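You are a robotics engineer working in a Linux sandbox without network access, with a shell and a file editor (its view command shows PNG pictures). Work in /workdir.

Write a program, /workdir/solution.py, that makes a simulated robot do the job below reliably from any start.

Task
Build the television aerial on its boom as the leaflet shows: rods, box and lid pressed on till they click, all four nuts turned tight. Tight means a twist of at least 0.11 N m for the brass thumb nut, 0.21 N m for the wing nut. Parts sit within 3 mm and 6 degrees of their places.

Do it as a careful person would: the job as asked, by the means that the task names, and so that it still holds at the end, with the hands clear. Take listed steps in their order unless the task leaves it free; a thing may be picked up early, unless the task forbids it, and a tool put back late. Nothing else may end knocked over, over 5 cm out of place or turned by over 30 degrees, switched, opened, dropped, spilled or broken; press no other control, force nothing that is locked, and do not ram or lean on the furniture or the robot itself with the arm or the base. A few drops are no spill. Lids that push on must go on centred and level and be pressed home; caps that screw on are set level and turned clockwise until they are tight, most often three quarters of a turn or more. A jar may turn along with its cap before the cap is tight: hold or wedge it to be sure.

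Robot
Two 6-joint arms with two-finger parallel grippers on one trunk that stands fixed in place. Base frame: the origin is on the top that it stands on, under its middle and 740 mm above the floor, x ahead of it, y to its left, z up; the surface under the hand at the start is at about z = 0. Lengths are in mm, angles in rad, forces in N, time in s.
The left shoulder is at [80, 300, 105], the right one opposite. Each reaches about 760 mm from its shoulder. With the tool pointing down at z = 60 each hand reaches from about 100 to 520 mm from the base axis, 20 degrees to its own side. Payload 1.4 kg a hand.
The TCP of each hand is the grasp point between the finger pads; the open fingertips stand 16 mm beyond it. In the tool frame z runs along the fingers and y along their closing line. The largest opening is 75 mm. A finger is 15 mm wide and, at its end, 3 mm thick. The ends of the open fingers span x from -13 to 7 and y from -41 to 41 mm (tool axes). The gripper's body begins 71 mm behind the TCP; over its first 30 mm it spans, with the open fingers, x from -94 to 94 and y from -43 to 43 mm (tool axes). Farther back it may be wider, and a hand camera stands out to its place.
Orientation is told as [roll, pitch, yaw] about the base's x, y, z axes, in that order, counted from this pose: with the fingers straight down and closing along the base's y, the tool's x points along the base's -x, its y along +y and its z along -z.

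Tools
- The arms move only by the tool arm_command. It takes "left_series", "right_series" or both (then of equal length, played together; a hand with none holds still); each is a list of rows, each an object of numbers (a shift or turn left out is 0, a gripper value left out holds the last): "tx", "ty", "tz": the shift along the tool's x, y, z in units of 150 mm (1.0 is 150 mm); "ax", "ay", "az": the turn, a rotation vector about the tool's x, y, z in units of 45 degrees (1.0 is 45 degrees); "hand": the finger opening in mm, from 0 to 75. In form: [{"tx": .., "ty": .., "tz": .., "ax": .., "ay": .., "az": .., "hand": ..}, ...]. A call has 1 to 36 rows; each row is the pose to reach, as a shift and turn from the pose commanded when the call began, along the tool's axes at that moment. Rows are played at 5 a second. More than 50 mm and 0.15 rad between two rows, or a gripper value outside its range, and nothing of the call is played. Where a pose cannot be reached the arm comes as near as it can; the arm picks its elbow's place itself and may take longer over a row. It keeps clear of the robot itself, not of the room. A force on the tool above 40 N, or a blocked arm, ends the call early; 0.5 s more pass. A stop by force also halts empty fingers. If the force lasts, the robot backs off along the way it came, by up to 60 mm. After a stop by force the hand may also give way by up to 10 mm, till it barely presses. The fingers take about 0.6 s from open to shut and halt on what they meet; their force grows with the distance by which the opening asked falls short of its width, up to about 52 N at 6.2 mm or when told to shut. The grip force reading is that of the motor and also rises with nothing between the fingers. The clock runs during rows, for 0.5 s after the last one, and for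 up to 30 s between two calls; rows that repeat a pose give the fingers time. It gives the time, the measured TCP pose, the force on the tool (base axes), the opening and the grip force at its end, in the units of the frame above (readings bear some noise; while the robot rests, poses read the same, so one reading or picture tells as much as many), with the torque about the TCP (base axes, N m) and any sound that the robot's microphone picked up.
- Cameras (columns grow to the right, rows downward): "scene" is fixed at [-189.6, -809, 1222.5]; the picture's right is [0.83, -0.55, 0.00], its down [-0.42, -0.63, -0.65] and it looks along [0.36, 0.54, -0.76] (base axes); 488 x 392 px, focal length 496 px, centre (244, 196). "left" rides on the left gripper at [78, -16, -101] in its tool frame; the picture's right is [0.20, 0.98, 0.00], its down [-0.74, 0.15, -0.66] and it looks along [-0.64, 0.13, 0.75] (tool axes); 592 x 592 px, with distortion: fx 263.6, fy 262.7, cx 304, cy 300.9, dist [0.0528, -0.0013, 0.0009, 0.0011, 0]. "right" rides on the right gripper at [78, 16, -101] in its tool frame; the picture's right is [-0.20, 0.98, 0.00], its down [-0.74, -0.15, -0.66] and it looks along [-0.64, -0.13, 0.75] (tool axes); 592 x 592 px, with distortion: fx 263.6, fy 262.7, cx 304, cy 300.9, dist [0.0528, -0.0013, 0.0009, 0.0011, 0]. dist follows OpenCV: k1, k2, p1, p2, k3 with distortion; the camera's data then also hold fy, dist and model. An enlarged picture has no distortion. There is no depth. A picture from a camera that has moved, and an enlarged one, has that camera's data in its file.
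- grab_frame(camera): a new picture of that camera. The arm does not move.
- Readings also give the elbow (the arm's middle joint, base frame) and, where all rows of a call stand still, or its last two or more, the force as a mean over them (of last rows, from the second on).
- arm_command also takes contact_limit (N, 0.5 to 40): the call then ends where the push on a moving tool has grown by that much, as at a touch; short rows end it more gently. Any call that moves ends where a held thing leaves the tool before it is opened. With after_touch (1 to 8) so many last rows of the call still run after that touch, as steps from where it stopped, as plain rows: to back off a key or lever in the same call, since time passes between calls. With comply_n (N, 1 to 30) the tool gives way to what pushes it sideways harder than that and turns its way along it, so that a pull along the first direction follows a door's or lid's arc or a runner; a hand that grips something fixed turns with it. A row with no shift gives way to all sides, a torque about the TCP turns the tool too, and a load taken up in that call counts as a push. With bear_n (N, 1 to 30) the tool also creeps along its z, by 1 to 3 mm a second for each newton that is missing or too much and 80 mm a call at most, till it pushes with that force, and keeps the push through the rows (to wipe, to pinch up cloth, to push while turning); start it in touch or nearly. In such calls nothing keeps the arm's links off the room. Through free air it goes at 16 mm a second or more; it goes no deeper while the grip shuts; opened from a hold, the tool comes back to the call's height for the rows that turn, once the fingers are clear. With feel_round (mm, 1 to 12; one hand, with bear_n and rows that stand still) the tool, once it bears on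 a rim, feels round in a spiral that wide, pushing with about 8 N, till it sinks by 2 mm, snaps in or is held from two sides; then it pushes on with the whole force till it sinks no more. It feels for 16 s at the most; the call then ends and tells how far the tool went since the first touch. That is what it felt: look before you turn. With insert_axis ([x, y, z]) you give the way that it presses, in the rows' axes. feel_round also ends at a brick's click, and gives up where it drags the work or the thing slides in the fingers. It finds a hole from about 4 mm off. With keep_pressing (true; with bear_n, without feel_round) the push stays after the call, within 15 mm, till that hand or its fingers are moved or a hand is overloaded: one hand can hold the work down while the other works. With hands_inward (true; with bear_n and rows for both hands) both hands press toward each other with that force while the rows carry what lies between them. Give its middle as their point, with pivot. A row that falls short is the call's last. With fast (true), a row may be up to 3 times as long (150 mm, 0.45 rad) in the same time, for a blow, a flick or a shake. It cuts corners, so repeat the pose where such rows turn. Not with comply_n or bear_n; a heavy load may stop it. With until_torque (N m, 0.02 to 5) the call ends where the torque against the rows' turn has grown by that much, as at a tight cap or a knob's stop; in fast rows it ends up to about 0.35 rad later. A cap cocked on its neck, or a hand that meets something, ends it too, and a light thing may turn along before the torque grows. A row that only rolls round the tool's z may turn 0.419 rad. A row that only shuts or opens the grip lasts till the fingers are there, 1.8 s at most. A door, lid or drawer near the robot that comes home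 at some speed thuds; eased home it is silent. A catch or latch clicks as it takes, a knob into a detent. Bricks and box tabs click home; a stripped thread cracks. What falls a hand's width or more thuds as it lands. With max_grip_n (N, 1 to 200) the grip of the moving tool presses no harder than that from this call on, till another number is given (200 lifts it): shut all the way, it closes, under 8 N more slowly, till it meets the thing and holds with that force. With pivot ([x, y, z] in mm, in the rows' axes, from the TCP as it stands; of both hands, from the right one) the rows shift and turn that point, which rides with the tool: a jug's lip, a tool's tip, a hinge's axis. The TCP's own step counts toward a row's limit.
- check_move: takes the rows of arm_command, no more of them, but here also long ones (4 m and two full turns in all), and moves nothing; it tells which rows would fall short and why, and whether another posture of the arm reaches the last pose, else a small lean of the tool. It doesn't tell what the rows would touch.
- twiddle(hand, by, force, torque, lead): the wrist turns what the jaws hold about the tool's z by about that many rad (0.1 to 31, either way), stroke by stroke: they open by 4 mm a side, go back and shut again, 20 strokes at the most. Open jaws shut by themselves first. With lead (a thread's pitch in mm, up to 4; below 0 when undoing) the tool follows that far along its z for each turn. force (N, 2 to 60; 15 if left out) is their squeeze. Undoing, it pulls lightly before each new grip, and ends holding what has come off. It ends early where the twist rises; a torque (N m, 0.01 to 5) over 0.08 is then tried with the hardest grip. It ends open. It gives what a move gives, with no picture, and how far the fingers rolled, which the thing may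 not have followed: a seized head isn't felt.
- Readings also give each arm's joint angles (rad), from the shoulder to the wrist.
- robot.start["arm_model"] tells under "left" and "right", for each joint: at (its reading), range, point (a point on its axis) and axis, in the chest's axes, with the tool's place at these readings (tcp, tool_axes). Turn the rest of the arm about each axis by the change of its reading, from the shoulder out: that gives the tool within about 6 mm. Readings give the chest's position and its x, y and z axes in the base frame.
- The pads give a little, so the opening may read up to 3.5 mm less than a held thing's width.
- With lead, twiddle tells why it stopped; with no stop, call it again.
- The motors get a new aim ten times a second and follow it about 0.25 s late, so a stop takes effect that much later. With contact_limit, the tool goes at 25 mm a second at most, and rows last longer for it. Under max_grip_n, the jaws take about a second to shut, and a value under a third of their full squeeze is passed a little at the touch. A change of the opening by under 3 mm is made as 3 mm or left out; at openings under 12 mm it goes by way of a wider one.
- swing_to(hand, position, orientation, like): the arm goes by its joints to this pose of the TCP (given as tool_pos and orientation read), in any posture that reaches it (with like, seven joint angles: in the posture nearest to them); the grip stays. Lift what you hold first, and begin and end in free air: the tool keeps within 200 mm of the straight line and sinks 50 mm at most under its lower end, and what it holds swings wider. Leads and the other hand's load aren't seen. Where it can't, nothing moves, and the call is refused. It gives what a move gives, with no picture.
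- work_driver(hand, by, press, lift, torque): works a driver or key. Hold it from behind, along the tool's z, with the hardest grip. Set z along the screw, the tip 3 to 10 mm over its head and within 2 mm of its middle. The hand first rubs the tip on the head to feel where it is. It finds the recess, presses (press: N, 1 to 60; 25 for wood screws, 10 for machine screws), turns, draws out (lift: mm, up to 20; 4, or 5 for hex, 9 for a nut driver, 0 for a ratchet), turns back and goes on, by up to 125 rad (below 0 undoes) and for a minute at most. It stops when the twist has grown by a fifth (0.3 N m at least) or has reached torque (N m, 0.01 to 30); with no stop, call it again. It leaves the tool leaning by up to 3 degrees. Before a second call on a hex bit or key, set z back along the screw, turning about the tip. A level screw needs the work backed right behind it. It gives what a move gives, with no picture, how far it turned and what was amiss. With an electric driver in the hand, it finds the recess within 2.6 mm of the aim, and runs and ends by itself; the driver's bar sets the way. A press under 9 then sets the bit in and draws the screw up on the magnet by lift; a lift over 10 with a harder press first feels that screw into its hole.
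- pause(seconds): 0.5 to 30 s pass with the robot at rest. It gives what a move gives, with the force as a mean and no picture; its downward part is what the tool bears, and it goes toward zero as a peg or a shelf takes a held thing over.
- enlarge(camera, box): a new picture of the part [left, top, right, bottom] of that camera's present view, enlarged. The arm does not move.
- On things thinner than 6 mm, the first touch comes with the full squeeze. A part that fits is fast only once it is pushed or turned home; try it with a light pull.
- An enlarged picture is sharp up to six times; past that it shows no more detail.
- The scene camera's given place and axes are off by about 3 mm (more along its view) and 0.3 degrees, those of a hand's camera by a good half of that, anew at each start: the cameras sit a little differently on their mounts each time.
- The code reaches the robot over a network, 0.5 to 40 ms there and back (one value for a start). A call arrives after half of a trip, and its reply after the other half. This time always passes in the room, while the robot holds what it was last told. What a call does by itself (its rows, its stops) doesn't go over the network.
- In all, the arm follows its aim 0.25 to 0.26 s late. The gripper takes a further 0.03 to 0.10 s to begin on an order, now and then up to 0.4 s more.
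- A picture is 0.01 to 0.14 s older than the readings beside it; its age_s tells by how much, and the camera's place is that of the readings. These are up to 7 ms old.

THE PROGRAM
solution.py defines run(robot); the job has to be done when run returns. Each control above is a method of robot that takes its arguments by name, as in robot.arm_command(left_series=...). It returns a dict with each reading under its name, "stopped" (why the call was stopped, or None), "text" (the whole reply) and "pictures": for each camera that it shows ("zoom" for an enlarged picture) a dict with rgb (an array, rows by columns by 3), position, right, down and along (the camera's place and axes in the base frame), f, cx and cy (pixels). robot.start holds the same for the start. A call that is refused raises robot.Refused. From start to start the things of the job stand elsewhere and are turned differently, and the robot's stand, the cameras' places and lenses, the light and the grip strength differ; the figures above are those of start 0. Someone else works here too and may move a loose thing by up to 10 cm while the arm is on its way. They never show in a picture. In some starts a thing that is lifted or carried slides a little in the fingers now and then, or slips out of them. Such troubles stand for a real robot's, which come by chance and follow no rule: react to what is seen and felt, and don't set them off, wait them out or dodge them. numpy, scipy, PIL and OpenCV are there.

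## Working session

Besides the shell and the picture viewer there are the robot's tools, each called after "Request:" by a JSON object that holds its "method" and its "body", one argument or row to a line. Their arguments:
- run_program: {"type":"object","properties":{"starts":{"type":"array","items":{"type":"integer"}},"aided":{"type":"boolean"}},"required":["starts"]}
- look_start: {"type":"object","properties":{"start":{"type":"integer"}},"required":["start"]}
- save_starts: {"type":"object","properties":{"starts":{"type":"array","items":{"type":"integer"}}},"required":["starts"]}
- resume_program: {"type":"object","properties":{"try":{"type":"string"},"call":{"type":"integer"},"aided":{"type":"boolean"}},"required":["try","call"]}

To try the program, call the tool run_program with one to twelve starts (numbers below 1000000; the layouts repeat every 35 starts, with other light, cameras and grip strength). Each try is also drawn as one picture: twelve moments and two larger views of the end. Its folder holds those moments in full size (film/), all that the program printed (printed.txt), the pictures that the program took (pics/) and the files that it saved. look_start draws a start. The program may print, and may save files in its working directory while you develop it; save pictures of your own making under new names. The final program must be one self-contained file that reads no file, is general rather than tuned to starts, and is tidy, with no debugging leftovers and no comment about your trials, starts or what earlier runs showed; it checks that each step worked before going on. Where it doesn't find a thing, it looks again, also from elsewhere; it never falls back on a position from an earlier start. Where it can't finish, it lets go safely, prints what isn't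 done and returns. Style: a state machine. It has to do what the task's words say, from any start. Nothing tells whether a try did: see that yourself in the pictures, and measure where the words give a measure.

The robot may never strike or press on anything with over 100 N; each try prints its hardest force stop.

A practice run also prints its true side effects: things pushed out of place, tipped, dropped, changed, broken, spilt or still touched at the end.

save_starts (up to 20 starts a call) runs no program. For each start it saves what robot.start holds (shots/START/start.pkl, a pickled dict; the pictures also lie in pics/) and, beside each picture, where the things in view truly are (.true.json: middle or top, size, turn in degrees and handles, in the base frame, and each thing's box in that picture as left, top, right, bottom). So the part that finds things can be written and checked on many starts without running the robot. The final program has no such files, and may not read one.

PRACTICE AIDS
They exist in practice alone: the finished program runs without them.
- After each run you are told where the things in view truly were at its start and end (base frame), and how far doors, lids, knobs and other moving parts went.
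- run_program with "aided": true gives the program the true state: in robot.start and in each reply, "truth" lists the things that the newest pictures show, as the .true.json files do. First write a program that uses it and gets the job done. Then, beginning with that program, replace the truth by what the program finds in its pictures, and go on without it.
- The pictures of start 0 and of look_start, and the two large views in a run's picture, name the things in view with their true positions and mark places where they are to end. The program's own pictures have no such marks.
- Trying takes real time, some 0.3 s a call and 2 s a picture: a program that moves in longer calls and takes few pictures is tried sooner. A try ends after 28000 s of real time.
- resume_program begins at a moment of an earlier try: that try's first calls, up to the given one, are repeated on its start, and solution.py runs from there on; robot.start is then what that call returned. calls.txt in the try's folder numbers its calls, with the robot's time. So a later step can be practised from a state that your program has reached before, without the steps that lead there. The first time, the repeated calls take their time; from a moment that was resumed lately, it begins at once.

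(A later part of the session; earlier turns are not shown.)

```bash
cd /workdir; cat src/d_arm.py src/e_room.py
```

```text
# ---------------------------------------------------------------------------
# An arm: its kinematics, the errors of its readings, and moving it in spite of friction
# ---------------------------------------------------------------------------

LINKS = np.array([(0, 0, 0), (20, 0, 105), (0, 0, 264), (-60, 0, 245), (0, 0, 74), (0, 0, 0)], float)
WRIST_TO_TCP = np.array([44.0, 0.0, 166.4])
STIFFNESS = np.array([80, 80, 80, 10, 10, 10.0])                    # N m / rad
PLAY = np.array([2.6, 0.5, 0.3, 1.0, 1.6, 0.7]) * 1e-3              # rad, between a motor and its link
JUMP = 5e-3                                                         # rad, of a joint that breaks loose
# Errors of the readings: six joint zeros (rad), the base's place (mm), and four joints' sag (rad / N m).
ERROR_MEAN = np.r_[np.zeros(9), np.array([0.08, 0.0, 0.44, 0.45]) * DEG]
ERROR_SPREAD = np.r_[np.array([1, 1, 1, 2.5, 2.5, 2.5]) * DEG, 5, 5, 4, np.array([0.04, 0.06, 0.15, 0.3]) * DEG]


class Trouble(Exception):
    """A step has not gone as planned."""


def turns_about(axis, angles):
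    """Rotation matrices about the x, y or z axis (0, 1 or 2)."""
    i, j = (axis + 1) % 3, (axis + 2) % 3
    R = np.zeros(np.shape(angles) + (3, 3))
    R[..., axis, axis] = 1
    R[..., i, i] = R[..., j, j] = np.cos(angles)
    R[..., j, i] = np.sin(angles)
    R[..., i, j] = -np.sin(angles)
    return R


class Kinematics:
    """All methods take one posture or pose, or a stack of them."""

    def __init__(self, model, chest):
        joints = [0, 1, 3, 4, 5, 6]
        self.base = np.r_[np.add(model["point"][0], chest)[:2], 0.0]
        self.mirror = math.copysign(1, self.base[1])
        self.limits = np.array(model["range"])[joints].T
        self.signs = np.array([-self.mirror, 1, 1, 1, -self.mirror, -self.mirror])
        self.errors = ERROR_MEAN.copy()

    def chain(self, q):
        """The tool's pose as the robot reckons it, and each joint's place and axis."""
        angles = (q - np.array([0, 0, 0, 0, math.pi / 2, 0])) * self.signs
        R, p, places, axes = np.eye(3), self.base + np.zeros(q.shape[:-1] + (3,)), [], []
        for i, axis in enumerate((2, 1, 1, 1, 0, 2)):
            p = p + R @ LINKS[i]
            R = R @ turns_about(axis, angles[..., i])
            places.append(p)
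            axes.append(R[..., axis] * self.signs[i])
        T = np.zeros(q.shape[:-1] + (4, 4))
        T[..., :3, :3], T[..., :3, 3], T[..., 3, 3] = R, p + R @ WRIST_TO_TCP, 1
        return T, np.stack(places, -2), np.stack(axes, -2)

    def roll(self, q):
        """How far the hand is turned clockwise about its z."""
        return q[..., 5] * self.signs[5]

    def jacobian(self, q):
        T, places, axes = self.chain(q)
        return np.concatenate([np.cross(axes, T[..., None, :3, 3] - places), axes], -1).swapaxes(-1, -2)

    def strain(self, q, force):
        """How far beyond the posture the joints have to aim for the tool to push with this force (N)."""
        return np.sum(self.jacobian(q)[..., :3, :] * np.asarray(force)[..., None], -2) / 1000 / STIFFNESS

    def weight_torques(self, q):
        """Torques (N m) of the arm's own weight on its four middle joints."""
        T, places, axes = self.chain(q)
        ends = np.concatenate([places[..., 2:, :], T[..., None, :3, 3]], -2)
        middles, masses = (places[..., 1:, :] + ends) / 2, np.array([1.2, 1.0, 0.4, 0.4, 0.7])
        moments = [np.einsum("k,...kj->...j", masses[i:], middles[..., i:, :] - places[..., i + 1, None, :])
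                   for i in range(4)]
        return np.sum(np.cross(np.stack(moments, -2), -9.81e-3 * Z) * axes[..., 1:5, :], -1)

    def bend(self, q):
        """True joint angles less the read ones."""
        bend = self.errors[:6] + np.zeros_like(q)
        bend[..., 1:5] += self.errors[9:] * self.weight_torques(q)
        return bend

    def pose_at(self, q):
        """The tool's true pose at these readings."""
        T = self.chain(q + self.bend(q))[0]
        T[..., :3, 3] += self.errors[6:9]
        return T

    def error_slopes(self, q):
        """The tool's nudge for a unit of each error."""
        J = self.jacobian(q + self.bend(q))
        return np.c_[J, np.eye(6, 3), J[:, 1:5] * self.weight_torques(q)]

    def solve(self, T):
        """The readings at which the tool truly has this pose, and their margin to the joints' ends (rad)."""
        R = T[..., :3, :3]
        x, y, z = np.moveaxis(T[..., :3, 3] - R @ WRIST_TO_TCP - self.base - self.errors[6:9], -1, 0)
        azimuth = np.arctan2(y, x)
        R = turns_about(2, -azimuth) @ R
        pitch = np.arctan2(R[..., 0, 2], R[..., 2, 2]) % (2 * math.pi)
        out = np.hypot(x, y) - LINKS[4, 2] * np.sin(pitch) - LINKS[1, 0]
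        up = z - LINKS[4, 2] * np.cos(pitch) - LINKS[1, 2]
        upper, fore = norm(LINKS[2]), norm(LINKS[3])
        stretch = (out ** 2 + up ** 2 - upper ** 2 - fore ** 2) / (2 * upper * fore)
        fold = np.arccos(np.clip(stretch, -1, 1))
        shoulder = np.arctan2(out, up) - np.arctan2(fore * np.sin(fold), upper + fore * np.cos(fold))
        elbow = fold - math.atan2(LINKS[3, 0], LINKS[3, 2])
        q = np.stack([azimuth, shoulder, elbow, pitch - shoulder - elbow, -np.arcsin(np.clip(R[..., 1, 2], -1, 1)),
                      np.arctan2(R[..., 1, 0], R[..., 1, 1])], -1) * self.signs
        q[..., 4] += math.pi / 2
        q -= self.bend(q - self.bend(q))
        margin = np.minimum(q - self.limits[0], self.limits[1] - q).min(-1)
        return q, np.minimum(margin, np.minimum(1.5 * (0.985 - stretch), shoulder + 0.75))


def line_between(A, B, step_mm=30.0, step_rad=0.1):
    """Poses along the straight way from A to B, without A."""
    d = gap(A, B)
    n = max(1, math.ceil(max(norm(d[:3]) / step_mm, norm(d[3:]) / step_rad)))
    return np.array([nudge(A, d * k / n) for k in range(1, n + 1)])


class Arm(Kinematics):
    """The motors stop short of their aim by their friction, so each row leads its goal by that much."""

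    def __init__(self, robot, side):
        super().__init__(robot.start["arm_model"][side], robot.start["chest position"])
        self.robot, self.side = robot, side
        self.mount = CAMERA[side]
        self.friction = np.array([4.5, 13, 11, 12, 11, 9]) * 1e-3
        self.droop = np.zeros(6)
        self.slack = np.zeros(6)              # on which side of its play each link is, -1 to 1
        self.motors, self.heard = None, ""
        self.note(robot.start)
        self.aim, self.aim_known = self.motors.copy(), False
        self.hand = self.opening

    def note(self, reply):
        """Take over the readings of a reply."""
        motors = np.array(reply[self.side + "_joint angles"])[[0, 1, 3, 4, 5, 6]]
        if self.motors is not None:
            self.slack = np.clip(self.slack + (motors - self.motors) / PLAY, -1, 1)
        self.motors, self.q = motors, motors - PLAY * self.slack
        self.pose = self.pose_at(self.q)
        self.opening = reply[self.side + "_finger_gap"]
        self.force = np.array(reply.get(self.side + "_mean force", reply[self.side + "_contact_force"]))
        self.reply = reply

    def call(self, tool, **arguments):
        try:
            reply = getattr(self.robot, tool)(**arguments)
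        except self.robot.Refused as refusal:
            raise Trouble(f"{tool} was refused: {refusal}") from refusal
        self.heard += str(reply.get("heard") or "")
        if self.side + "_joint angles" in reply:
            self.note(reply)
        return reply

    def send(self, aims, hand=None, **options):
        """Play these joint aims as rows.  Returns why the robot stopped early, or None."""
        for first in range(0, len(aims), 36):
            chunk = np.array(aims[first:first + 36])
            rows = []
            for T in inv(self.chain(self.aim)[0]) @ self.chain(chunk)[0]:
                numbers = np.r_[T[:3, 3] / 150, rotvec(T[:3, :3]) / (45 * DEG)]
                rows.append(dict(zip(("tx", "ty", "tz", "ax", "ay", "az"), numbers.tolist())))
            if hand is not None:
                rows[0]["hand"] = self.hand = float(hand)
            stopped = self.call("arm_command", **{self.side + "_series": rows}, **options)["stopped"]
            self.aim = chunk[-1]
            if stopped:
                self.aim, self.aim_known = self.motors.copy(), False
                return stopped
        return None

    def anchor(self):
        """Give the robot an absolute aim, where the arm is now.  Only for free air."""
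        aim = np.clip(self.motors, self.limits[0] + 0.02, self.limits[1] - 0.02)
        T = self.chain(aim)[0]
        self.call("swing_to", hand=self.side, position=T[:3, 3].tolist(), like=np.insert(aim, 2, 0).tolist(),
                  orientation=Rotation.from_matrix(T[:3, :3] @ DOWN).as_euler("xyz").tolist())
        self.aim, self.aim_known = aim, True

    def follow(self, path, push=(0, 0, 0), free=False, **options):
        """Go through these postures.  push gives a force (N) to bear with, for all rows or for each."""
        path = np.atleast_2d(path)
        loads = self.strain(path, push)
        held, way, aims = self.q.copy(), np.zeros(6), []
        for q, load in zip(path, loads):
            moves = np.abs(q - held) > 2e-3
            way[moves], held[moves] = np.sign(q - held)[moves], q[moves]
            aims.append(held + way * (self.friction + PLAY) + load - self.droop)
        rest = aims[-1] - way * self.friction
        before, rows = self.aim, []
        for aim in aims + [aims[-1], rest]:
            aim = np.clip(aim, self.limits[0] + 0.003, self.limits[1] - 0.003)
            distance, angle = apart(*self.chain(np.array([before, aim]))[0])
            n = 1 + int(max(distance / 44, angle / 0.13))
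            rows += [before + (aim - before) * k / n for k in range(1, n + 1)]
            before = aim
        start = self.q
        stopped = self.send(rows, **options)
        if free and self.aim_known:
            miss = self.q - path[-1]
            if np.abs(miss).max() > 0.035:
                self.aim_known = False
            else:
                far = np.abs(path[-1] - (path[-3] if len(path) > 2 else start)) > 0.01
                self.friction = np.clip(self.friction - 0.15 * far * way * miss, 0.002, 0.04)
                self.droop += 0.15 * far * miss
        return stopped

    def glide(self, T, step_mm=30.0, step_rad=0.1, **options):
        """Take the tool to a pose along a straight line."""
        path, margin = self.solve(line_between(self.pose, T, step_mm, step_rad))
        if margin.min() < -0.03:
            raise Trouble("a pose is out of reach")
        return self.follow(path, **options)

    def inch(self, steps):
        """Turn single joints by a little.  They stick and then jump, so each is led more and more until it has gone."""
        way = np.sign(steps) * (np.abs(steps) > JUMP / 2)
        goal = self.q + steps
        for lead in (0.5, 0.7, 0.9, 1.1, 1.3, 1.6, 2.0, None):
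            going = (way * (goal - self.q) > JUMP / 2) & (lead is not None)
            aim = np.where(going, goal + way * (PLAY + (lead or 0) * self.friction), self.motors) - self.droop
            stopped = way.any() and self.send([np.where(way != 0, aim, self.aim)])
            if stopped or not going.any():
                return stopped

    def settle(self, T, within=1.2):
        """Correct what is left between the TCP and a place close by: by the wrist, and by one more joint for the depth."""
        for _ in range(3):
            miss, J = gap(self.pose, T)[:3], self.jacobian(self.q)[:3]
            deep = max((1, 2), key=lambda joint: abs(J[:, joint] @ self.pose[:3, 2]))
            joints = [3, 4] + [deep] * bool(abs(miss @ self.pose[:3, 2]) > within)
            steps = np.zeros(6)
            steps[joints] = np.linalg.lstsq(J[:, joints], miss, rcond=None)[0]
            if norm(miss) < within or np.abs(steps).max() < JUMP / 2 or self.inch(steps):
                return

    def press(self, T):
        """Bear down at this pose harder and harder, until something snaps home.  Returns whether it has."""
        q, self.heard = self.solve(T)[0], ""
        for force in range(9, 40, 3):
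            if self.follow([q, q], push=-force * Z) or "snap" in self.heard:
                break
        self.follow([q, q], push=np.outer((force / 2 * self.aim_known, 0), -Z))
        return "snap" in self.heard

    def grip(self, opening, **options):
        """Open or shut the fingers, and give them time to get there."""
        self.send([self.aim] * 4, hand=opening, **options)

    def look(self, points=None, border=1.15):
        """A picture of the hand's camera; enlarged round these points, if any are given."""
        box_px = None if points is None else self.frame_round(points, border)
        if box_px is None:
            view = View(self.call("grab_frame", camera=self.side)["pictures"][self.side])
        else:
            view = View(self.call("enlarge", camera=self.side, box=box_px)["pictures"]["zoom"])
        view.pose = self.pose @ self.mount
        return view

    def frame_round(self, points, border):
        """The square part of the picture that holds these points, or None if that is most of it."""
        uv = self.lens.pixels(carry(inv(self.pose @ self.mount), points))
        low, high = np.clip(uv.min(0), 0, self.lens.size), np.clip(uv.max(0), 0, self.lens.size)
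        side = max(border * (high - low).max(), self.lens.size[0] / 6)
        if side > 0.75 * self.lens.size[0]:
            return None
        corner = np.clip((low + high - side) / 2, 0, self.lens.size - side)
        return [int(v) for v in (*corner, *(corner + side))]

    def lens(self):
        return View(self.robot.start["pictures"][self.side])


# ---------------------------------------------------------------------------
# Obstacles, as maps of heights, and ways between them
# ---------------------------------------------------------------------------

WORK_AREA = ((-265, 435), (-505, 600))       # the table's free part, in the boom's frame
PARKED = np.array([-1.55, -0.1, 1.35, 1.2, math.pi / 2, 0.0])


class Heights:
    """The height of the obstacles over each square millimetre, with each widened by a margin."""
    CORNER, SIZE = np.array([-300, -1200]), (1300, 2400)

    def __init__(self, solids, margin):
        self.cells = np.zeros(self.SIZE, np.int16)
        for points in sorted(solids, key=lambda p: p[:, 2].max()):
            rim = cv2.convexHull(np.rint((points[:, :2] - self.CORNER)[:, ::-1] * 8).astype(np.int32))
            top = math.ceil(points[:, 2].max() - 0.3)
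            cv2.fillConvexPoly(self.cells, rim, top, shift=3)
            cv2.polylines(self.cells, [rim], True, top, round(2 * margin), shift=3)

    def above(self, P):
        """How far each point lies above the obstacles."""
        i, j = np.moveaxis(np.clip(np.rint(P[..., :2] - self.CORNER), 0, np.subtract(self.SIZE, 1)).astype(int), -1, 0)
        return P[..., 2] - self.cells[i, j]

    def clearance(self, points, poses):
        """The least height of the points above the obstacles, at each of the poses."""
        return self.above(carry_all(poses, points)).min(-1)


def solids_of(shape, T):
    return [carry(T, piece.points) for piece in shape.pieces]


def slab(xs, ys, top):
    return np.array([(x, y, top) for x in xs for y in ys], float)


def furniture(boom, leaflet):
    """What stands round the work: the cradle, the leaflet, the wall, and other people's kits."""
    (_, back), (right, left) = WORK_AREA
    room = [slab((back + 25, 700), (-1500, 1500), 900),
            slab((-130, back), (right - 30, -1500), 70), slab((230, back), (right - 200, -1500), 300),
            slab((-300, back), (left + 130, 1500), 170), slab((230, back), (left + 130, 1500), 300)]
    stand = [slab((x, 190), (-217, 217), (x + 14) * 265 / 142) for x in range(-4, 140, 10)]
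    return ([carry(boom, points) for points in room] + [carry(leaflet, points) for points in stand]
            + solids_of(BOOM, boom) + solids_of(STEP, boom))


class Obstacles:
    """What one arm has to keep clear of while the other is parked."""

    def __init__(self, arm, solids):
        self.arm = arm
        x, y, _ = arm.base
        solids = solids + [circle((x, y, 150), Z, 48), circle((x, -y, 450), Z, 70),
                           slab((x - 70, x + 80), (-y, -y * 2.5), 550), slab((-200, 55), (-90, 90), 500),
                           slab((x - 40, x + 40), (y - 102, y + 102), 8), slab((x - 40, x + 40), (-y - 102, -y + 102), 8)]
        self.tight, self.loose = Heights(solids, 1.5), Heights(solids, 9)

    def room(self, P):
        """How far the points lie above the obstacles, at the least; 0 if one of them is close beside an obstacle."""
        return np.minimum(self.tight.above(P).min(-1), np.maximum(self.loose.above(P).min(-1), 0))

    def bulk_clearance(self, q, T, opening):
        """Of the hand's body, the wrist and the forearm."""
        places = self.arm.chain(q)[1]
        round_it = np.array([(0, 0, -40), (35, 0, -20), (-35, 0, -20), (0, 40, -20), (0, -40, -20)])
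        links = [places[..., 3:4, :] * (1 - t) + places[..., 2:3, :] * t + round_it for t in (0, 0.3, 0.6)]
        return self.room(np.concatenate(links + [carry_all(T, hand_points(round(opening))[1])], -2))

    def far_clearance(self, q, T, opening, load=None):
        """Of the whole hand, and of the points that it carries."""
        points = hand_points(round(opening))[0][::3]
        points = points if load is None else np.r_[points, load]
        return np.minimum(self.room(carry_all(T, points)), self.bulk_clearance(q, T, opening))

    def routes(self, start, goal):
        """Corner postures of the ways to try: leaning the arm back more and more, then by a detour."""
        def raised(q, lean):
            return np.r_[q[0], max(q[1] - lean, min(q[1], -0.45)), q[2:]]

        leans = sorted(itertools.product((0, 0.12, 0.3, 0.55), repeat=2), key=sum)
        for a, b in leans:
            yield [start, raised(start, a), raised(goal, b), goal]
        dice = np.random.default_rng(0)
        for k in range(150):
            a, b = leans[k % len(leans)]
            first, last = raised(start, a), raised(goal, b)
            middle = np.r_[0.0, PARKED[1:]] if k % 3 else (first + last) / 2
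            vias = [np.where(dice.random(6) < 0.5, q, middle + dice.normal(0, 0.002 * k, 6)) for q in (first, last)]
            yield [start, first, *np.clip(vias, self.arm.limits[0] + 0.05, self.arm.limits[1] - 0.05), last, goal]

    def way_to(self, goal, opening, load=None):
        """Postures that lead to the goal, clear of everything."""
        arm, best = self.arm, (math.inf, None)
        ends = np.array([arm.q, goal])
        needed = np.clip(self.far_clearance(ends, arm.pose_at(ends), opening, load) - 2, 0, 15)
        for corners in self.routes(*ends):
            path = joint_path(arm, corners, 10)
            gone = 10.0 * np.arange(len(path))
            wanted = np.minimum(np.minimum(needed[0] + 0.2 * gone, needed[1] + 0.2 * gone[::-1]), 15)
            clear = self.far_clearance(path, arm.pose_at(path), opening, load)
            short = (wanted - clear + 20 * (clear < 0))[1:].max(initial=0)
            best = min(best, (short, corners), key=lambda item: item[0])
            if short <= 0:
                break
        if best[0] > 10:
            raise Trouble("there is no clear way")
        return joint_path(arm, best[1], 36)


def joint_path(kinematics, corners, step_mm):
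    """Postures between the corners, so close that no point of the hand moves much more than a step."""
    path = []
    for a, b in zip(corners, corners[1:]):
        T = kinematics.chain(np.linspace(a, b, 5))[0]
        moves = np.array([apart(A, B) for A, B in zip(T, T[1:])]).max(0) * 4
        path += list(np.linspace(a, b, 1 + math.ceil(max(moves[0], 330 * moves[1]) / step_mm))[1:])
    return np.array(path or [corners[-1]])


def tool_axes(heading, lean=0.0, roll=0.0, side_lean=0.0):
    """The tool pointing down, rolled about itself, then leaned outward along the heading."""
    return rot(Z * heading) @ rot(-Y * lean) @ rot(X * side_lean) @ rot(Z * roll) @ DOWN
```

```bash
cd /workdir; cat src/f_calib.py src/g_parts.py
```

```text
# ---------------------------------------------------------------------------
# Finding the boom, and learning from it how far the arms' readings are off
# ---------------------------------------------------------------------------

JOINT_NOISE = 0.09 * DEG


def scan_table(shape, view, xs, ys, step):
    """Where on the table, between these bounds, an upright and unturned shape matches the view best."""
    found = [(0.0, shift(xs[0], ys[0], 0))]
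    for middle in range(int(ys[0]) + 25, int(ys[1]), 50):
        line = outline(shape, shift(np.mean(xs), middle, 0), view, count=400)
        poses = [shift(x, y, 0) for x in np.arange(*xs, step) for y in np.arange(middle - 25, middle + 25, step)]
        if len(line.points) > 100:
            scores = match(line, poses, view, step)
            found.append((scores.max(), poses[np.argmax(scores)]))
    start = max(found, key=lambda item: item[0])[1]
    result = fit(shape, start, [view], trust((10, 10, 2), (0.2, 0.2, 1.5)), spreads=step * np.geomspace(1.2, 0.3, 6))
    return level(result.pose), result.score


def scene_view(robot, points=None):
    """A picture of the scene camera; enlarged round these points, if any are given."""
    if points is None:
        return View(robot.grab_frame(camera="scene")["pictures"]["scene"])
    lens = View(robot.start["pictures"]["scene"])
    uv = np.clip(lens.project(points), 0, lens.size)
    size = lens.size * max(np.max(np.ptp(uv, axis=0) / lens.size), 1 / 6)
    corner = np.clip((uv.min(0) + uv.max(0) - size) / 2, 0, lens.size - size)
    return View(robot.enlarge(camera="scene", box=[int(v) for v in (*corner, *(corner + size))])["pictures"]["zoom"])


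def boom_stripe(views, xs, ys):
    """Where the views show a bright grey stripe as long as the boom, beside the cradle's dark flank.

    Bare table counts against a place, and what is hidden by an arm does not count."""
    x, y = np.meshgrid(xs, ys, indexing="ij")
    stripe = bare = np.zeros(x.shape)
    for view in views:
        spots = [view.project(np.stack([x + dx, y, 0 * x + z], -1))
                 for dx, z in ((-38, 0), (-17, 7), (0, BOOM_TOP), (18, BOOM_TOP))]
        near, flank, top, beyond = (view.read(uv) for uv in spots)
        signs = [(top - flank)[..., 0] / 2, (near - flank)[..., 0], (top - beyond)[..., 0], (near - top)[..., 2]]
        stripe = np.maximum(stripe, np.clip(np.min(signs, axis=0) / 0.08, 0, 1) * view.inside(spots[2]))
        bare = np.maximum(bare, (np.minimum(top, flank)[..., 2] > 0.15) * view.inside(spots[2]))
    share = cv2.blur(stripe - 0.5 * bare * (1 - stripe), (int(555 / (ys[1] - ys[0])) | 1, 3), borderType=cv2.BORDER_CONSTANT)
    i, j = np.unravel_index(np.argmax(share), share.shape)
    return xs[i], ys[j], share[i, j]


def find_boom(robot):
    """The boom's rough pose from the scene camera, and the share of its length that shows there."""
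    views = [View(robot.start["pictures"]["scene"]), scene_view(robot)]
    x, y, _ = boom_stripe(views, np.arange(150, 520, 2.0), np.arange(-900, 900, 4.0))
    views[1] = scene_view(robot, slab((x - 60, x + 60), (y - 450, y + 450), 0))
    x, y, share = boom_stripe(views, x + np.arange(-20, 20, 1.5), y + np.arange(-550, 550, 2.0))
    return shift(x, y, 0), share


def level(T):
    """The pose on the table that is nearest to T."""
    return pose((*T[:2, 3], 0), rot(Z * math.atan2(T[1, 0], T[0, 0])))


def mount_camera(arm):
    """Find where the camera sits on the hand, from the way that it sees the open fingers."""
    arm.grip(75)
    shape = fingers(round(arm.opening, 1))
    view = arm.look(carry(arm.pose, shape.points[shape.points[:, 2] > -20]), 1.25)
    view.pose = CAMERA[arm.side]
    found = max((fit(shape, start, [view], trust(2, 0.17), spreads=(3, 2, 1.5, 1, 0.6, 0.3, 0.2), expected=np.eye(4))
                 for start in [np.eye(4)] + slide(shape, [np.eye(4)], view, 7)), key=lambda f: f.score)
    if found.score > 0.6:
        arm.mount = inv(found.pose) @ CAMERA[arm.side]
    return found.score > 0.6


class Calibration:
    """Least squares over both arms' errors and the boom's place on the table."""

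    def __init__(self, arms, boom):
        self.arms, self.boom, self.sightings = arms, boom, []
        self.mean = np.r_[ERROR_MEAN, ERROR_MEAN, boom[:2, 3], math.atan2(boom[1, 0], boom[0, 0])]
        self.spread = np.r_[ERROR_SPREAD, ERROR_SPREAD, 12, 18, 0.5 * DEG]
        self.values, self.covariance = self.mean.copy(), np.diag(self.spread ** 2)

    def slopes(self, arm, q):
        """How the boom, as seen from this posture, departs from its pose with each unknown, and by noise."""
        to_boom = lever(self.boom[:3, 3] - arm.pose_at(q)[:3, 3])
        own = to_boom @ arm.error_slopes(q)
        A = np.zeros((6, len(self.values)))
        first = self.arms.index(arm) * len(ERROR_MEAN)
        A[:, first:first + len(ERROR_MEAN)], A[:, -3:] = own, -np.eye(6)[:, [0, 1, 5]]
        return A, JOINT_NOISE ** 2 * own[:, :6] @ own[:, :6].T + to_boom @ np.linalg.inv(trust(0.3, 0.05)) @ to_boom.T

    def doubt(self, arm):
        """Covariance of the boom's pose as this arm's camera would see it now."""
        A, noise = self.slopes(arm, arm.q)
        return A @ self.covariance @ A.T + noise

    def slide_along(self, arm, view):
        """An end of the boom may have been hidden from the scene camera: try places all along its line."""
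        hand = [(gripper(round(arm.opening)), arm.pose)]
        fits = [seek(BOOM, self.boom @ shift(0, y, 0), view, 2 * self.doubt(arm), hand) for y in range(-160, 161, 40)]
        found = max(fits, key=lambda f: f.score)
        if found.score > 0.55 and abs(found.pose[1, 3] - self.boom[1, 3]) > 35:
            self.boom[1, 3] = self.mean[-2] = self.values[-2] = found.pose[1, 3]
        return found.score > 0.55

    def sight(self, arm, view):
        """Find the boom in a view and add that to what is known.  Returns whether it was found."""
        doubt = self.doubt(arm)
        prior = np.linalg.inv(4 * doubt)
        found = seek(BOOM, self.boom, view, 4 * doubt, [(gripper(round(arm.opening)), arm.pose)])
        if found.score < 0.55 or found.seen < 150:
            return False
        info = found.info + 0.02 * prior
        seen = nudge(self.boom, np.linalg.solve(info, (found.info + prior) @ gap(self.boom, found.pose)))
        self.sightings.append((arm, arm.q, inv(arm.pose) @ seen, np.linalg.inv(info)))
        self.solve()
        return True

    def solve(self):
        for _ in range(3):
            H, g = np.diag(self.spread ** -2.0), (self.mean - self.values) / self.spread ** 2
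            for arm, q, seen, covariance in self.sightings:
                A, noise = self.slopes(arm, q)
                miss, W = gap(arm.pose_at(q) @ seen, self.boom), np.linalg.inv(covariance + noise)
                left = miss if len(self.sightings) > 8 else 0 * miss
                W = W / (1 + left @ W @ left / 30)
                H, g = H + A.T @ W @ A, g + A.T @ W @ miss
            self.covariance = np.linalg.inv(H)
            self.values = self.values + self.covariance @ g
            self.boom = pose((*self.values[-3:-1], 0), rot(Z * self.values[-1]))
            for arm, errors in zip(self.arms, np.split(self.values[:-3], 2)):
                arm.errors = errors
                arm.note(arm.reply)


# ---------------------------------------------------------------------------
# The kinds of parts, and telling them in a picture
# ---------------------------------------------------------------------------

DENSITY = {"metal": 2.7, "steel": 7.8, "brass": 8.5}
HALF_TURN = turn(Z, math.pi)


class Kind:
    """core: height of the middle of its bulk; spread: how far from there it is still thick;
    spins: in how many equal steps it can be turned about its z and be the same;
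    rock: from how great a tilt it falls back to standing upright, with room to spare."""

    def __init__(self, name, shape, count, colour, core, spread, spins=2, rock=7):
        self.name, self.shape, self.count, self.colour, self.rock = name, shape, count, colour, rock * DEG
        self.core, self.spread = core * Z, spread
        self.twins = [turn(Z, 2 * math.pi * k / spins) for k in range(spins)]
        self.skin, self.fine_skin = shape.skin(4), shape.skin(1.5)
        masses = [piece.volume * DENSITY.get(piece.tone, 1.2) for piece in shape.pieces]
        self.balance = np.average([piece.points.mean(0) for piece in shape.pieces], 0, masses)
        self.rests = self.find_rests()

    def find_rests(self):
        """The poses in which the part stays lying on a table, with its core over the origin."""
        points, rests, downs = self.shape.points, [], []
        planes = np.unique(ConvexHull(points).equations.round(3), axis=0)
        for *down, offset in planes[np.argsort(planes[:, 2])]:
            down = unit(down)
            T = pose(R=rot(X * math.pi if down[2] > 0.9999 else unit(cross(down, -Z)) * angle_between(down, -Z)))
            P, balance = carry(T, points), carry(T, self.balance)
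            foot = P[P[:, 2] < P[:, 2].min() + 0.15, :2] - balance[:2]
            steady = cv2.pointPolygonTest(cv2.convexHull(foot.astype(np.float32)), (0, 0), True)
            if steady > 0.1 * (balance[2] - P[:, 2].min()) and all(angle_between(down, d) > 0.2 for d in downs):
                downs += [twin[:3, :3] @ down for twin in self.twins]
                rests.append(shift(*-carry(T, self.core)[:2], -P[:, 2].min()) @ T)
        return rests

    def dropped(self, T, view, floor):
        """The pose of rest on the floor that looks most like T in the view."""
        rest = self.settled(T, floor)
        core = carry(rest, self.core)
        return pose(view.ground(view.project(carry(T, self.core)), core[2]) - core) @ rest

    def settled(self, T, floor=0.0):
        """The pose of rest on the floor that is nearest to T."""
        twin, rest = max(itertools.product(self.twins, self.rests), key=lambda pair: (T @ pair[0])[2, :3] @ pair[1][2, :3])
        M = (T @ twin)[:3, :3] @ rest[:3, :3].T
        yaw = math.atan2(M[1, 0] - M[0, 1], M[0, 0] + M[1, 1])
        return shift(*carry(T, self.core)[:2], floor) @ turn(Z, yaw) @ rest @ inv(twin)


ROD = Kind("rod", rod_shape(64, "black"), 8, "grey", 5, 14)
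REFLECTOR = Kind("reflector", rod_shape(115, "red"), 1, "red", 5, 14)
BLOCK = Kind("clamp block", block_shape(), 1, "grey", 11, 30)
STRAP = Kind("strap", strap_shape(), 1, "grey", 6, 32)
WING_NUT = Kind("wing nut", wing_nut_shape(), 2, "grey", 9, 15, rock=25)
THUMB_NUT = Kind("thumb nut", thumb_nut_shape(), 2, "yellow", 8.5, 9, spins=20)
BASE = Kind("box base", base_shape(), 1, "yellow", 5, 25)
DIPOLE = Kind("dipole", dipole_shape(), 1, "grey", 14, 14, spins=1)
DIPOLE.rests.append(np.eye(4))               # level, on its wooden step
BOARD = Kind("board", board_shape(), 1, "green", 3, 22)
LID = Kind("lid", lid_shape(), 1, "yellow", 17.5, 25)
UNKNOWN = Kind("unknown thing", Shape(tube((0, 0, 0), (0, 0, 30), 15, "black")), 0, "any", 8, 0, spins=20)
KINDS = (BLOCK, STRAP, WING_NUT, BASE, DIPOLE, BOARD, THUMB_NUT, LID, REFLECTOR, ROD)


@dataclass(eq=False)
class Part:
    kind: Kind
    pose: np.ndarray
    score: float = 0.0
    detail: float = 0.0     # pixels to a millimetre, when it was last seen
    held: bool = False
    mounted: bool = False

    @property
    def core(self):
        return carry(self.pose, self.kind.core)


@dataclass
class Spot:
    """A patch of a picture that is not bare table, round its thickest point."""
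    middle: np.ndarray
    pixels: np.ndarray
    thickness: float        # mm
    colour: str
    place: np.ndarray


def disc(radius):
    return cv2.getStructuringElement(cv2.MORPH_ELLIPSE, (2 * max(1, round(radius)) + 1,) * 2)


def find_spots(view, ignored, wooden):
    """The patches that differ from the table and are thicker than a rod's tube, the thickest first.

    Where the wooden step shows, only a patch's colour counts."""
    samples = view.colour[::8, ::8][ignored[::8, ::8] == 0]
    if len(samples) < 100:
        return []
    off = view.colour - np.median(samples, axis=0)
    grid = (np.stack(np.meshgrid(np.arange(16), np.arange(16)), -1) + 0.5) * view.size / 16
    depths = carry(inv(view.pose), view.ground(grid, 9))[..., 2].astype(np.float32)
    pixel = cv2.resize(depths, view.size.tolist()) / view.f[0]
    odd = (view.sharpness > 0.04) | (np.abs(off[..., 2]) > 0.14) | (np.abs(off[..., 1]) > 0.16)
    odd &= (wooden == 0) | (np.abs(off[..., 1] - 0.1) > 0.17) | (off[..., 2] > 0.2)
    odd = cv2.morphologyEx(odd.astype(np.uint8), cv2.MORPH_CLOSE, disc(2))
    gaps = cv2.connectedComponents(1 - odd, connectivity=4)[1]
    odd = (odd | (np.bincount(gaps.ravel(), pixel.ravel() ** 2) < 200)[gaps]) & (ignored == 0)
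    thickness = 2 * (cv2.distanceTransform(odd, cv2.DIST_L2, 5) - 2) * pixel
    labels, spots = cv2.connectedComponents(odd)[1], []
    while thickness.max() > 8:
        row, column = np.unravel_index(np.argmax(thickness), thickness.shape)
        v, u = np.nonzero(labels == labels[row, column])
        away, thick = np.hypot(u - column, v - row) * pixel[row, column], thickness[row, column]
        _, red, yellow = off[v, u][away < thick / 2 + 6].T
        shares = {"red": 2 * np.mean(red > 0.4), "green": np.mean(red < -0.35), "yellow": np.mean(yellow > 0.2), "grey": 0.15}
        spots.append(Spot(np.array([column, row]), np.c_[u, v][away < 26], thick, max(shares, key=shares.get),
                          view.ground((column, row), 9)))
        thickness[v[away < 14 + thick / 2], u[away < 14 + thick / 2]] = 0
    return spots


def fit_lying(kind, T, view, blockers, floor, reach=2.5, count=150):
    """Fit a part that lies about as T tells; if that fails, let it lean on a blocker that it touches."""
    rest, spreads = kind.settled(T, floor), np.geomspace(reach, 0.3, 6)
    flat = fit(kind.shape, rest, [view], trust((8, 8, 1.2), (0.7, 0.7, 10)), blockers, spreads, count=count)
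    if flat.score > 0.75 or all(shape.distance(carry(inv(place) @ T, kind.skin)).min() > 4 for shape, place in blockers):
        return flat
    leaning = fit(kind.shape, T, [view], trust((8, 8, 4), 10), blockers, np.geomspace(1.5 * reach, 0.3, 10), rest, count)
    sunk = carry(leaning.pose, kind.shape.points)[:, 2].min() < -4
    return flat if sunk or leaning.score < flat.score + 0.1 else leaning


def explains(kind, found, view, spot):
    """How well a fitted part accounts for a spot: by its own edges, by covering the spot, and by the spot's edges."""
    u, v = spot.pixels.T
    shown = cv2.dilate(view.cover(solids_of(kind.shape, found.pose)), disc(4))
    drawn = np.zeros(view.size[::-1], np.uint8)
    uv = np.rint(view.project(carry(found.pose, outline(kind.shape, found.pose, view, count=500).points))).astype(int)
    drawn[uv[:, 1], uv[:, 0]] = 1
    edges = np.average(cv2.dilate(drawn, disc(3))[v, u], weights=(view.sharpness[v, u] > 0.045) + 1e-6)
    return found.score * (0.4 + 0.4 * shown[v, u].mean() + 0.2 * edges) * min(1.0, found.seen / 60) * shown[tuple(spot.middle[::-1])]


def recognise(view, spot, kinds, blockers, floor):
    """The parts that may be what shows at a spot, the likeliest first."""
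    guesses = []
    for kind in kinds:
        for number, rest in enumerate(kind.rests):
            at = shift(*view.ground(spot.middle, floor + carry(rest, kind.core)[2])[:2], floor)
            fine = np.linspace(-15, 15, 3 + int(kind.shape.radius / 7))[:-1] * DEG
            for yaw in np.arange(0, 360 / (min(len(kind.twins), 12) if rest[2, 2] ** 2 > 0.99 else 1), 30) * DEG:
                line = outline(kind.shape, at @ turn(Z, yaw) @ rest, view, count=70)
                if len(line.points) > 20:
                    swept = [sweep(line, at @ turn(Z, yaw + a) @ rest, view, kind.spread, 1.2) for a in fine]
                    guesses.append((*max(swept, key=lambda item: item[0]), kind, number))
    parts, tried = [], []
    for _, shifted, kind, number in sorted(guesses, key=lambda guess: -guess[0]):
        if tried.count((kind, number)) < 2 and sum(k is kind for k, _ in tried) < 3:
            tried.append((kind, number))
            found = fit_lying(kind, kind.dropped(swung(view, *shifted), view, floor), view, blockers, floor)
            likely = 0.9 if found.pose[2, 2] < -0.5 else 1.0
            parts.append(Part(kind, found.pose, likely * explains(kind, found, view, spot)))
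    return sorted(parts, key=lambda part: -part.score)


@dataclass(eq=False)
class Seat:
    """Where a part belongs, and how it is fixed there: "rests", "clicks" or "screws"."""
    kind: Kind
    place: tuple            # from the middle of the boom's top
    fixing: str
    entry: float            # how far above its seat the part first meets what guides it
    stop: float = 0.0       # how far above its seat the part comes to rest before it is fixed
    key: tuple = (0, 0, 0)  # the point of the part that has to be aligned
    part: Part = None

    def pose(self, boom):
        return boom @ shift(0, 0, BOOM_TOP) @ shift(*self.place)


def seats():
    """In the order of the leaflet."""
    clamp = np.mean(STUDS)
    return [Seat(BLOCK, (0, clamp, 0), "rests", 44),
            Seat(STRAP, (0, clamp, 22), "rests", 22),
            *[Seat(WING_NUT, (0, y, 26), "screws", 18, 6) for y in STUDS],
            Seat(BASE, (0, BOX_HOLE, 0), "clicks", 11, 1),
            Seat(DIPOLE, (0, BOX_HOLE + 35.4, 0.4), "rests", 18, key=(0, -35.4, 8.6)),
            Seat(BOARD, (0, BOX_HOLE, 13.8), "rests", 13.2),
            *[Seat(THUMB_NUT, (x, BOX_HOLE, 15.4), "screws", 11.6, 5) for x in TERMINALS],
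            Seat(LID, (0, BOX_HOLE, 3), "clicks", 12, 1),
            Seat(REFLECTOR, (0, REFLECTOR_HOLE, 0), "clicks", 11, 1),
            *[Seat(ROD, (0, y, 0), "clicks", 11, 1) for y in ROD_HOLES]]
```

```bash
cd /workdir; cat src/h_cell.py src/j_hands.py
```

```text
# ---------------------------------------------------------------------------
# The work place: both arms, what is known of the room, and where to look from
# ---------------------------------------------------------------------------

SIGHT_LINE = unit([-0.2, 0.0, 1.0])          # tool axes: the middle of what the hand leaves free of its picture


class Cell:
    """One arm works at a time, while the other is parked."""

    def __init__(self, robot):
        self.robot = robot
        self.arms = [Arm(robot, "left"), Arm(robot, "right")]
        self.boom = self.leaflet = self.active = None
        self.parts, self.surveyed = [], False
        self._maps = {}

    def loose(self):
        return [part for part in self.parts if not part.held and not part.mounted]

    def obstacles(self, arm, without=None):
        things = [(part.kind.shape, part.pose) for part in self.parts if part is not without and not part.held]
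        key = (arm.side, self.surveyed, self.boom.tobytes(), b"".join(T.tobytes() for _, T in things))
        if key not in self._maps:
            if len(self._maps) > 5:
                del self._maps[next(iter(self._maps))]
            solids = [points for shape, T in things for points in solids_of(shape, T)]
            if not self.surveyed:
                solids += [carry(self.boom, slab(*WORK_AREA, 42)), carry(self.boom, slab((-30, 30), (170, 300), 88))]
            self._maps[key] = Obstacles(arm, solids + furniture(self.boom, self.leaflet))
        return self._maps[key]

    def park_both(self):
        """From the start, before anything is known: up first, then out to the side."""
        for arm in self.arms:
            arm.anchor()
            arm.follow(joint_path(arm, [arm.q, np.r_[arm.q[0], PARKED[1:]], PARKED], 36), free=True)

    def park(self):
        if self.active:
            self.travel(self.active, PARKED)
            self.active = None

    def travel(self, arm, goal, load=None, hand=None):
        """Take an arm through free air to a posture, with the points that it carries or with a new opening."""
        if self.active is not arm:
            self.park()
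            self.active = arm
        if not arm.aim_known:
            arm.anchor()
        for _ in range(3):
            stopped = arm.follow(self.obstacles(arm).way_to(goal, max(arm.opening, hand or 0), load), free=True, hand=hand)
            if stopped:
                raise Trouble(f"the {arm.side} arm was stopped on its way: {stopped}")
            if arm.aim_known:
                return
            arm.anchor()

    def viewpoints(self, arm, target, distance, rolls=(-1.6, -0.8, 0, 0.8, 1.6), leans=np.arange(-0.4, 1.0, 0.13),
                   side_leans=(-0.6, -0.3, 0, 0.3, 0.6)):
        """Postures from which the camera sees the target, each with the slant of its line of sight."""
        heading = math.atan2(*(target - arm.base)[1::-1])
        R = np.array([tool_axes(heading, *angles) for angles in itertools.product(leans, rolls, side_leans)])
        rays = R @ SIGHT_LINE
        T = np.tile(np.eye(4), (len(R), 1, 1))
        T[:, :3, :3], T[:, :3, 3] = R, target - distance * rays - R @ arm.mount[:3, 3]
        q, margin = arm.solve(T)
        q, T, rays = q[margin > 0.05], T[margin > 0.05], rays[margin > 0.05]
        around = self.obstacles(arm)
        open_line = around.tight.above(target - np.arange(90, distance, 15)[:, None, None] * rays).min(0) > 0
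        good = open_line & (around.far_clearance(q, T, 75) > 20)
        return q[good], np.arccos(-rays[good, 2])

    def face(self, target, distances, arms=None, unlike=()):
        """Bring a camera to look at the target, from another side than the given camera places."""
        best = None
        for arm, distance in itertools.product(arms or self.arms, distances):
            q, slant = self.viewpoints(arm, target, distance)
            if len(q):
                cost = slant + 0.08 * np.abs(q - arm.q).sum(1) + 0.15 * (arm is not self.active) + distance / 500
                rays = arm.pose_at(q)[:, :3, :3] @ SIGHT_LINE
                for place in unlike:
                    cost += np.maximum(0, 0.6 - np.linalg.norm(rays - unit(target - place), axis=1)) * 3
                if best is None or cost.min() < best[0]:
                    best = cost.min(), arm, q[np.argmin(cost)]
        if best is None:
            raise Trouble("no camera can be brought to look there")
        self.travel(*best[1:], hand=75)
        return best[1]

    def calibrate(self):
        """Look at the boom from postures that differ as much as they can, until the errors are known."""
        calibration = Calibration(self.arms, self.boom)
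        for y in (240, -240, 160):
            arm = self.face(carry(self.boom, (0, y, 25)), (320, 370))
            if calibration.slide_along(arm, arm.look()):
                break
        for arm in self.arms:
            choices = np.vstack([self.viewpoints(arm, carry(self.boom, (0, y, 25)), distance, (-1.7, -0.8, 0, 0.8, 1.7),
                                                 np.arange(-0.3, 0.7, 0.15), (-0.4, 0, 0.4))[0]
                                 for y in (-230, -80, 80, 230) for distance in (215, 260)])
            choices = choices[np.linspace(0, len(choices) - 1, 150).astype(int)]
            found, mounted = 0, False
            for _ in range(20):
                gains = []
                for q in choices:
                    A, noise = calibration.slopes(arm, q)
                    seen = np.linalg.inv(trust(0.3, (0.05, 0.4, 0.05)))
                    gains.append(np.linalg.slogdet(np.eye(6) + A @ calibration.covariance @ A.T @ np.linalg.inv(noise + seen))[1])
                goal, choices = choices[np.argmax(gains)], np.delete(choices, np.argmax(gains), 0)
                try:
                    self.travel(arm, goal)
                except Trouble:
                    continue
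                mounted = mounted or mount_camera(arm)
                found += calibration.sight(arm, arm.look())
                self.boom = calibration.boom
                if found >= 8:
                    break
            else:
                raise Trouble(f"the {arm.side} camera does not find the boom")
        return calibration

    def tiles(self):
        """Middles of the squares in which the table is searched."""
        (near, far), (right, left) = WORK_AREA
        tiles = []
        for k, y in enumerate(np.linspace(left - 100, right + 100, 6)):
            for x in np.linspace(near + 110, far - 110, 4)[::(-1) ** k]:
                middle = carry(self.boom, (x, y, 0))
                behind, beside, _ = carry(inv(self.leaflet), middle)
                if behind < 0 or abs(beside) > 160:
                    tiles.append(middle)
        return tiles

    def survey(self, places):
        for middle in places:
            try:
                arm = self.face(middle, (300, 360, 430))
            except Trouble:
                continue
            self.notice(arm, arm.look(middle + slab((-125, 125), (-135, 135), 0), 1.0))
        self.surveyed = True

    def blockers(self, arm, without=None):
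        """What may hide a thing from this arm's camera."""
        things = [(part.kind.shape, part.pose) for part in self.parts if part is not without and part.kind is not UNKNOWN
                  and (part.held or part.mounted)]
        return [(gripper(round(arm.opening)), arm.pose), (BOOM, self.boom), (STEP, self.boom)] + things

    def hidden_pixels(self, arm, view):
        """The pixels that show the robot or the leaflet."""
        lumps = [np.r_[circle((0, 0, 0), Z, 52), circle((-20, 0, 110), Z, 52)],
                 np.r_[circle((-20, 0, 110), Z, 35), circle((-150, 0, 400), Z, 45)]]
        for each in self.arms:
            x, y, _ = each.base
            places = np.r_[[each.base], each.chain(each.q)[1][1:4]]
            lumps += [slab((x - 42, x + 42), (y - 105, y + 105), 3)]
            lumps += [np.vstack([circle(a + (b - a) * t, axis, 48, 8) for axis in (X, Y, Z)])
                      for a, b in zip(places, places[1:]) for t in np.linspace(0, 1, 7)]
        lumps = [points for points in lumps if carry(inv(view.pose), points)[:, 2].min() > 20]
        lumps += solids_of(gripper(round(arm.opening)), arm.pose)
        lumps += solids_of(LEAFLET, self.leaflet) + [carry(self.leaflet, slab((0, 190), (-215, 215), 0))]
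        return cv2.dilate(view.cover(lumps), disc(view.f[0] / 55))

    def floor(self, place):
        """The height of what a part lies on at this place: the table or the dipole's step."""
        return 6.0 if STEP.distance(carry(inv(self.boom), [(*place[:2], 3)]))[0] < 2 else 0.0

    def notice(self, arm, view, without=None):
        """Bring what is known of the loose parts up to date with a view."""
        hidden = self.hidden_pixels(arm, view)
        room = cv2.distanceTransform(np.pad(1 - hidden, 1), cv2.DIST_L2, 3)[1:-1, 1:-1]
        blockers = self.blockers(arm)

        def detail_at(point, clear_mm):
            C = carry(inv(view.pose), point)
            u, v = np.clip(np.rint(view.pixels(C)), 0, view.size - 1).astype(int)
            detail = view.f[0] / max(C[2], 1)
            return detail if C[2] > 40 and detail > 0.85 and room[v, u] > clear_mm * detail else 0.0

        for part in [part for part in self.loose() if part is not without]:
            detail = detail_at(part.core, 14)
            if detail and part.kind is UNKNOWN:
                self.parts.remove(part)
            elif detail > 0.5 * part.detail:
                found = fit_lying(part.kind, part.pose, view, blockers, self.floor(part.core), 3.5)
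                if found.score < 0.55 and found.seen > 50 or part.score < 0.6 and detail > part.detail:
                    self.parts.remove(part)
                elif found.seen > 50 and detail > 0.8 * part.detail:
                    part.pose, part.detail = found.pose, detail
        fixed = solids_of(BOOM, self.boom) + [s for p in self.parts if p.held or p.mounted for s in solids_of(p.kind.shape, p.pose)]
        (near, far), (right, left) = WORK_AREA
        fixed, wooden = (cv2.dilate(view.cover(solids), disc(view.f[0] / 100)) for solids in (fixed, solids_of(STEP, self.boom)))
        for spot in find_spots(view, hidden | fixed, wooden):
            x, y, _ = carry(inv(self.boom), spot.place)
            known = view.cover([s for part in self.parts for s in solids_of(part.kind.shape, part.pose)])
            detail = detail_at(spot.place, 12)
            if (not detail or not (near - 40 < x < far - 20 and right < y < left) or spot.thickness > 70
                    or cv2.dilate(known, disc(4 * detail))[spot.middle[1], spot.middle[0]]):
                continue
            kinds = [kind for kind in KINDS if kind.colour == spot.colour]
            best = (recognise(view, spot, kinds, blockers, self.floor(spot.place)) or [Part(UNKNOWN, np.eye(4))])[0]
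            if best.score > 0.5:
                self.admit(best, detail)
            elif not self.floor(spot.place) and spot.thickness > 11:
                self.admit(Part(UNKNOWN, shift(*spot.place[:2], 0)), detail)

    def admit(self, part, detail):
        """Add a part that has been found, in place of older entries that cannot be true as well."""
        part.detail = detail
        if part.kind is not UNKNOWN:
            for other in self.loose():
                if part.kind.shape.distance(carry(inv(part.pose), other.core)[None])[0] < 5:
                    self.parts.remove(other)
        self.parts.append(part)


# ---------------------------------------------------------------------------
# Taking parts up, setting them down and bringing them to their seats
# ---------------------------------------------------------------------------

GRIP = 30.0                                  # N


class Load:
    """A part in a hand.  G is the tool's pose in the part's frame."""

    def __init__(self, cell, part, hold):
        self.cell, self.part, self.kind, self.arm, self.grasp = cell, part, part.kind, hold.arm, hold.grasp
        self.opening, self.G = hold.opening, inv(part.pose) @ hold.arm.pose
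        self.origin, self.width = hold.arm.pose, hold.arm.opening + 1

    @property
    def points(self):
        return carry(inv(self.G), self.kind.skin)

    def hand(self):
        return gripper(round(self.width)), self.arm.pose

    def moved(self, stopped):
        self.part.pose = self.arm.pose @ inv(self.G)
        if stopped:
            raise Trouble(f"a move with the {self.kind.name} was stopped: {stopped}")

    def move(self, T, **options):
        self.moved(self.arm.glide(T, **options))

    def carry_to(self, T):
        q, margin = self.arm.solve(T)
        if margin < 0:
            raise Trouble("a pose is out of reach")
        self.cell.travel(self.arm, q, self.points)
        self.part.pose = self.arm.pose @ inv(self.G)

    def squared(self):
        """G, with the gripped faces flat on the pads and midway between them."""
        own = min((inv(twin @ self.grasp.pose) @ self.G for twin in self.kind.twins), key=lambda M: norm(rotvec(M[:3, :3])))
        pinch = (0, 0, TIP - 4)
        M = pose(pinch) @ turn(unit(cross(Y, own[1, :3])), angle_between(Y, own[1, :3])) @ pose(np.negative(pinch))
        return self.G @ M @ shift(0, -(own @ M)[1, 3], 0)

    def examine(self, view, starts, slide_mm, turn_deg):
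        """Find how the part sits in the hand.  Returns whether it shows there."""
        axes = self.arm.pose[:3, :3]
        doubt = np.linalg.inv(trust((slide_mm, 0.6, slide_mm), (2, turn_deg, 2), axes))
        fits = []
        for G in starts:
            expected = self.arm.pose @ inv(G)
            about = lever(expected[:3, 3] - carry(self.arm.pose, (0, 0, TIP - 4)))
            fits.append(seek(self.kind.shape, expected, view, about @ doubt @ about.T, [self.hand()], 300))
        found = max(fits, key=lambda f: f.score)
        if found.score > 0.5:
            self.part.pose, self.G = found.pose, inv(found.pose) @ self.arm.pose
        return found.score > 0.5

    def close_up(self):
        """Points round what the camera needs to see of the part."""
        points = self.points[np.linalg.norm(self.points - (0, 0, TIP), axis=1) < 55]
        return carry(self.arm.pose, points)


class Hands(Cell):
    def approach(self, part, hold):
        """Bring the open hand near a part and look.  Returns whether the part still lies as it did."""
        arm, before = hold.arm, part.pose
        self.travel(arm, arm.solve(hold.tool @ shift(0, 0, -HOVER))[0], hand=hold.opening)
        view = arm.look()
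        self.notice(arm, view, without=part)
        found = refind(part, view, self.blockers(arm), self.floor(part.core))
        if found.score < 0.55:
            self.parts.remove(part)
            self.notice(arm, view)
            return False
        hold.follow(part, found.pose)
        distance, angle = apart(before, part.pose)
        return distance < 8 and angle < 0.2 and arm.solve(hold.tool)[1] > -0.01

    def pick(self, part, hold):
        arm = hold.arm
        stopped = arm.glide(hold.tool @ shift(0, 0, -14), step_mm=20)
        near = carry(part.pose, part.kind.skin)
        view = arm.look(near[np.linalg.norm(near - hold.tool[:3, 3], axis=1) < 60], 1.35)
        about = lever(part.pose[:3, 3] - hold.tool[:3, 3])
        found = seek(part.kind.shape, part.pose, view, about @ np.linalg.inv(trust(2, (0.6, 0.6, 2))) @ about.T, self.blockers(arm))
        if found.score > 0.6:
            hold.follow(part, found.pose)
        stopped = stopped or arm.glide(hold.tool, step_mm=5)
        arm.settle(hold.tool)
        if stopped or apart(arm.pose, hold.tool)[0] > 4.5:
            raise Trouble(f"the fingers met something at the {part.kind.name}")
        arm.grip(0, max_grip_n=GRIP)
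        load = Load(self, part, hold)
        if not hold.grasp.width - 4 < load.width < 2 * span(part.kind, load.G, 3) + 3:
            raise Trouble(f"the fingers did not shut on the {part.kind.name}")
        part.held = True
        load.move(shift(0, 0, 30) @ arm.pose, step_mm=12)
        if not load.examine(arm.look(load.close_up(), 1.3), [load.squared(), load.G], 2.0, 5.0):
            raise Trouble(f"the {part.kind.name} does not show in the hand")
        return load

    def set_down(self, load, P):
        arm, part, T = load.arm, load.part, P @ load.G
        load.carry_to(shift(0, 0, 30) @ T)
        self.lower(load, T, 1.0)
        self.let_go(load, T @ shift(0, 0, -HOVER))
        part.pose = part.kind.settled(P)

    def lower(self, load, T, beyond):
        arm = load.arm
        near = shift(0, 0, 5) @ T
        way = np.r_[line_between(arm.pose, near, 15), line_between(near, shift(0, 0, -beyond) @ T, 3)]
        stopped = arm.follow(arm.solve(way)[0])
        load.part.pose = arm.pose @ inv(load.G)
        if stopped:
            raise Trouble(f"setting down the {load.kind.name} was stopped: {stopped}")

    def let_go(self, load, clear):
        arm = load.arm
        arm.grip(load.opening)
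        load.part.held = False
        arm.glide(clear, step_mm=15)


def refind(part, view, blockers, floor):
    """Fit a part that has been seen before, and may lie a little off from there."""
    starts = [part.pose] + [part.kind.dropped(T, view, floor) for T in slide(part.kind.shape, [part.pose], view, 8, blockers)]
    return max((fit_lying(part.kind, T, view, blockers, floor, 3.0, 300) for T in starts), key=lambda found: found.score)
```

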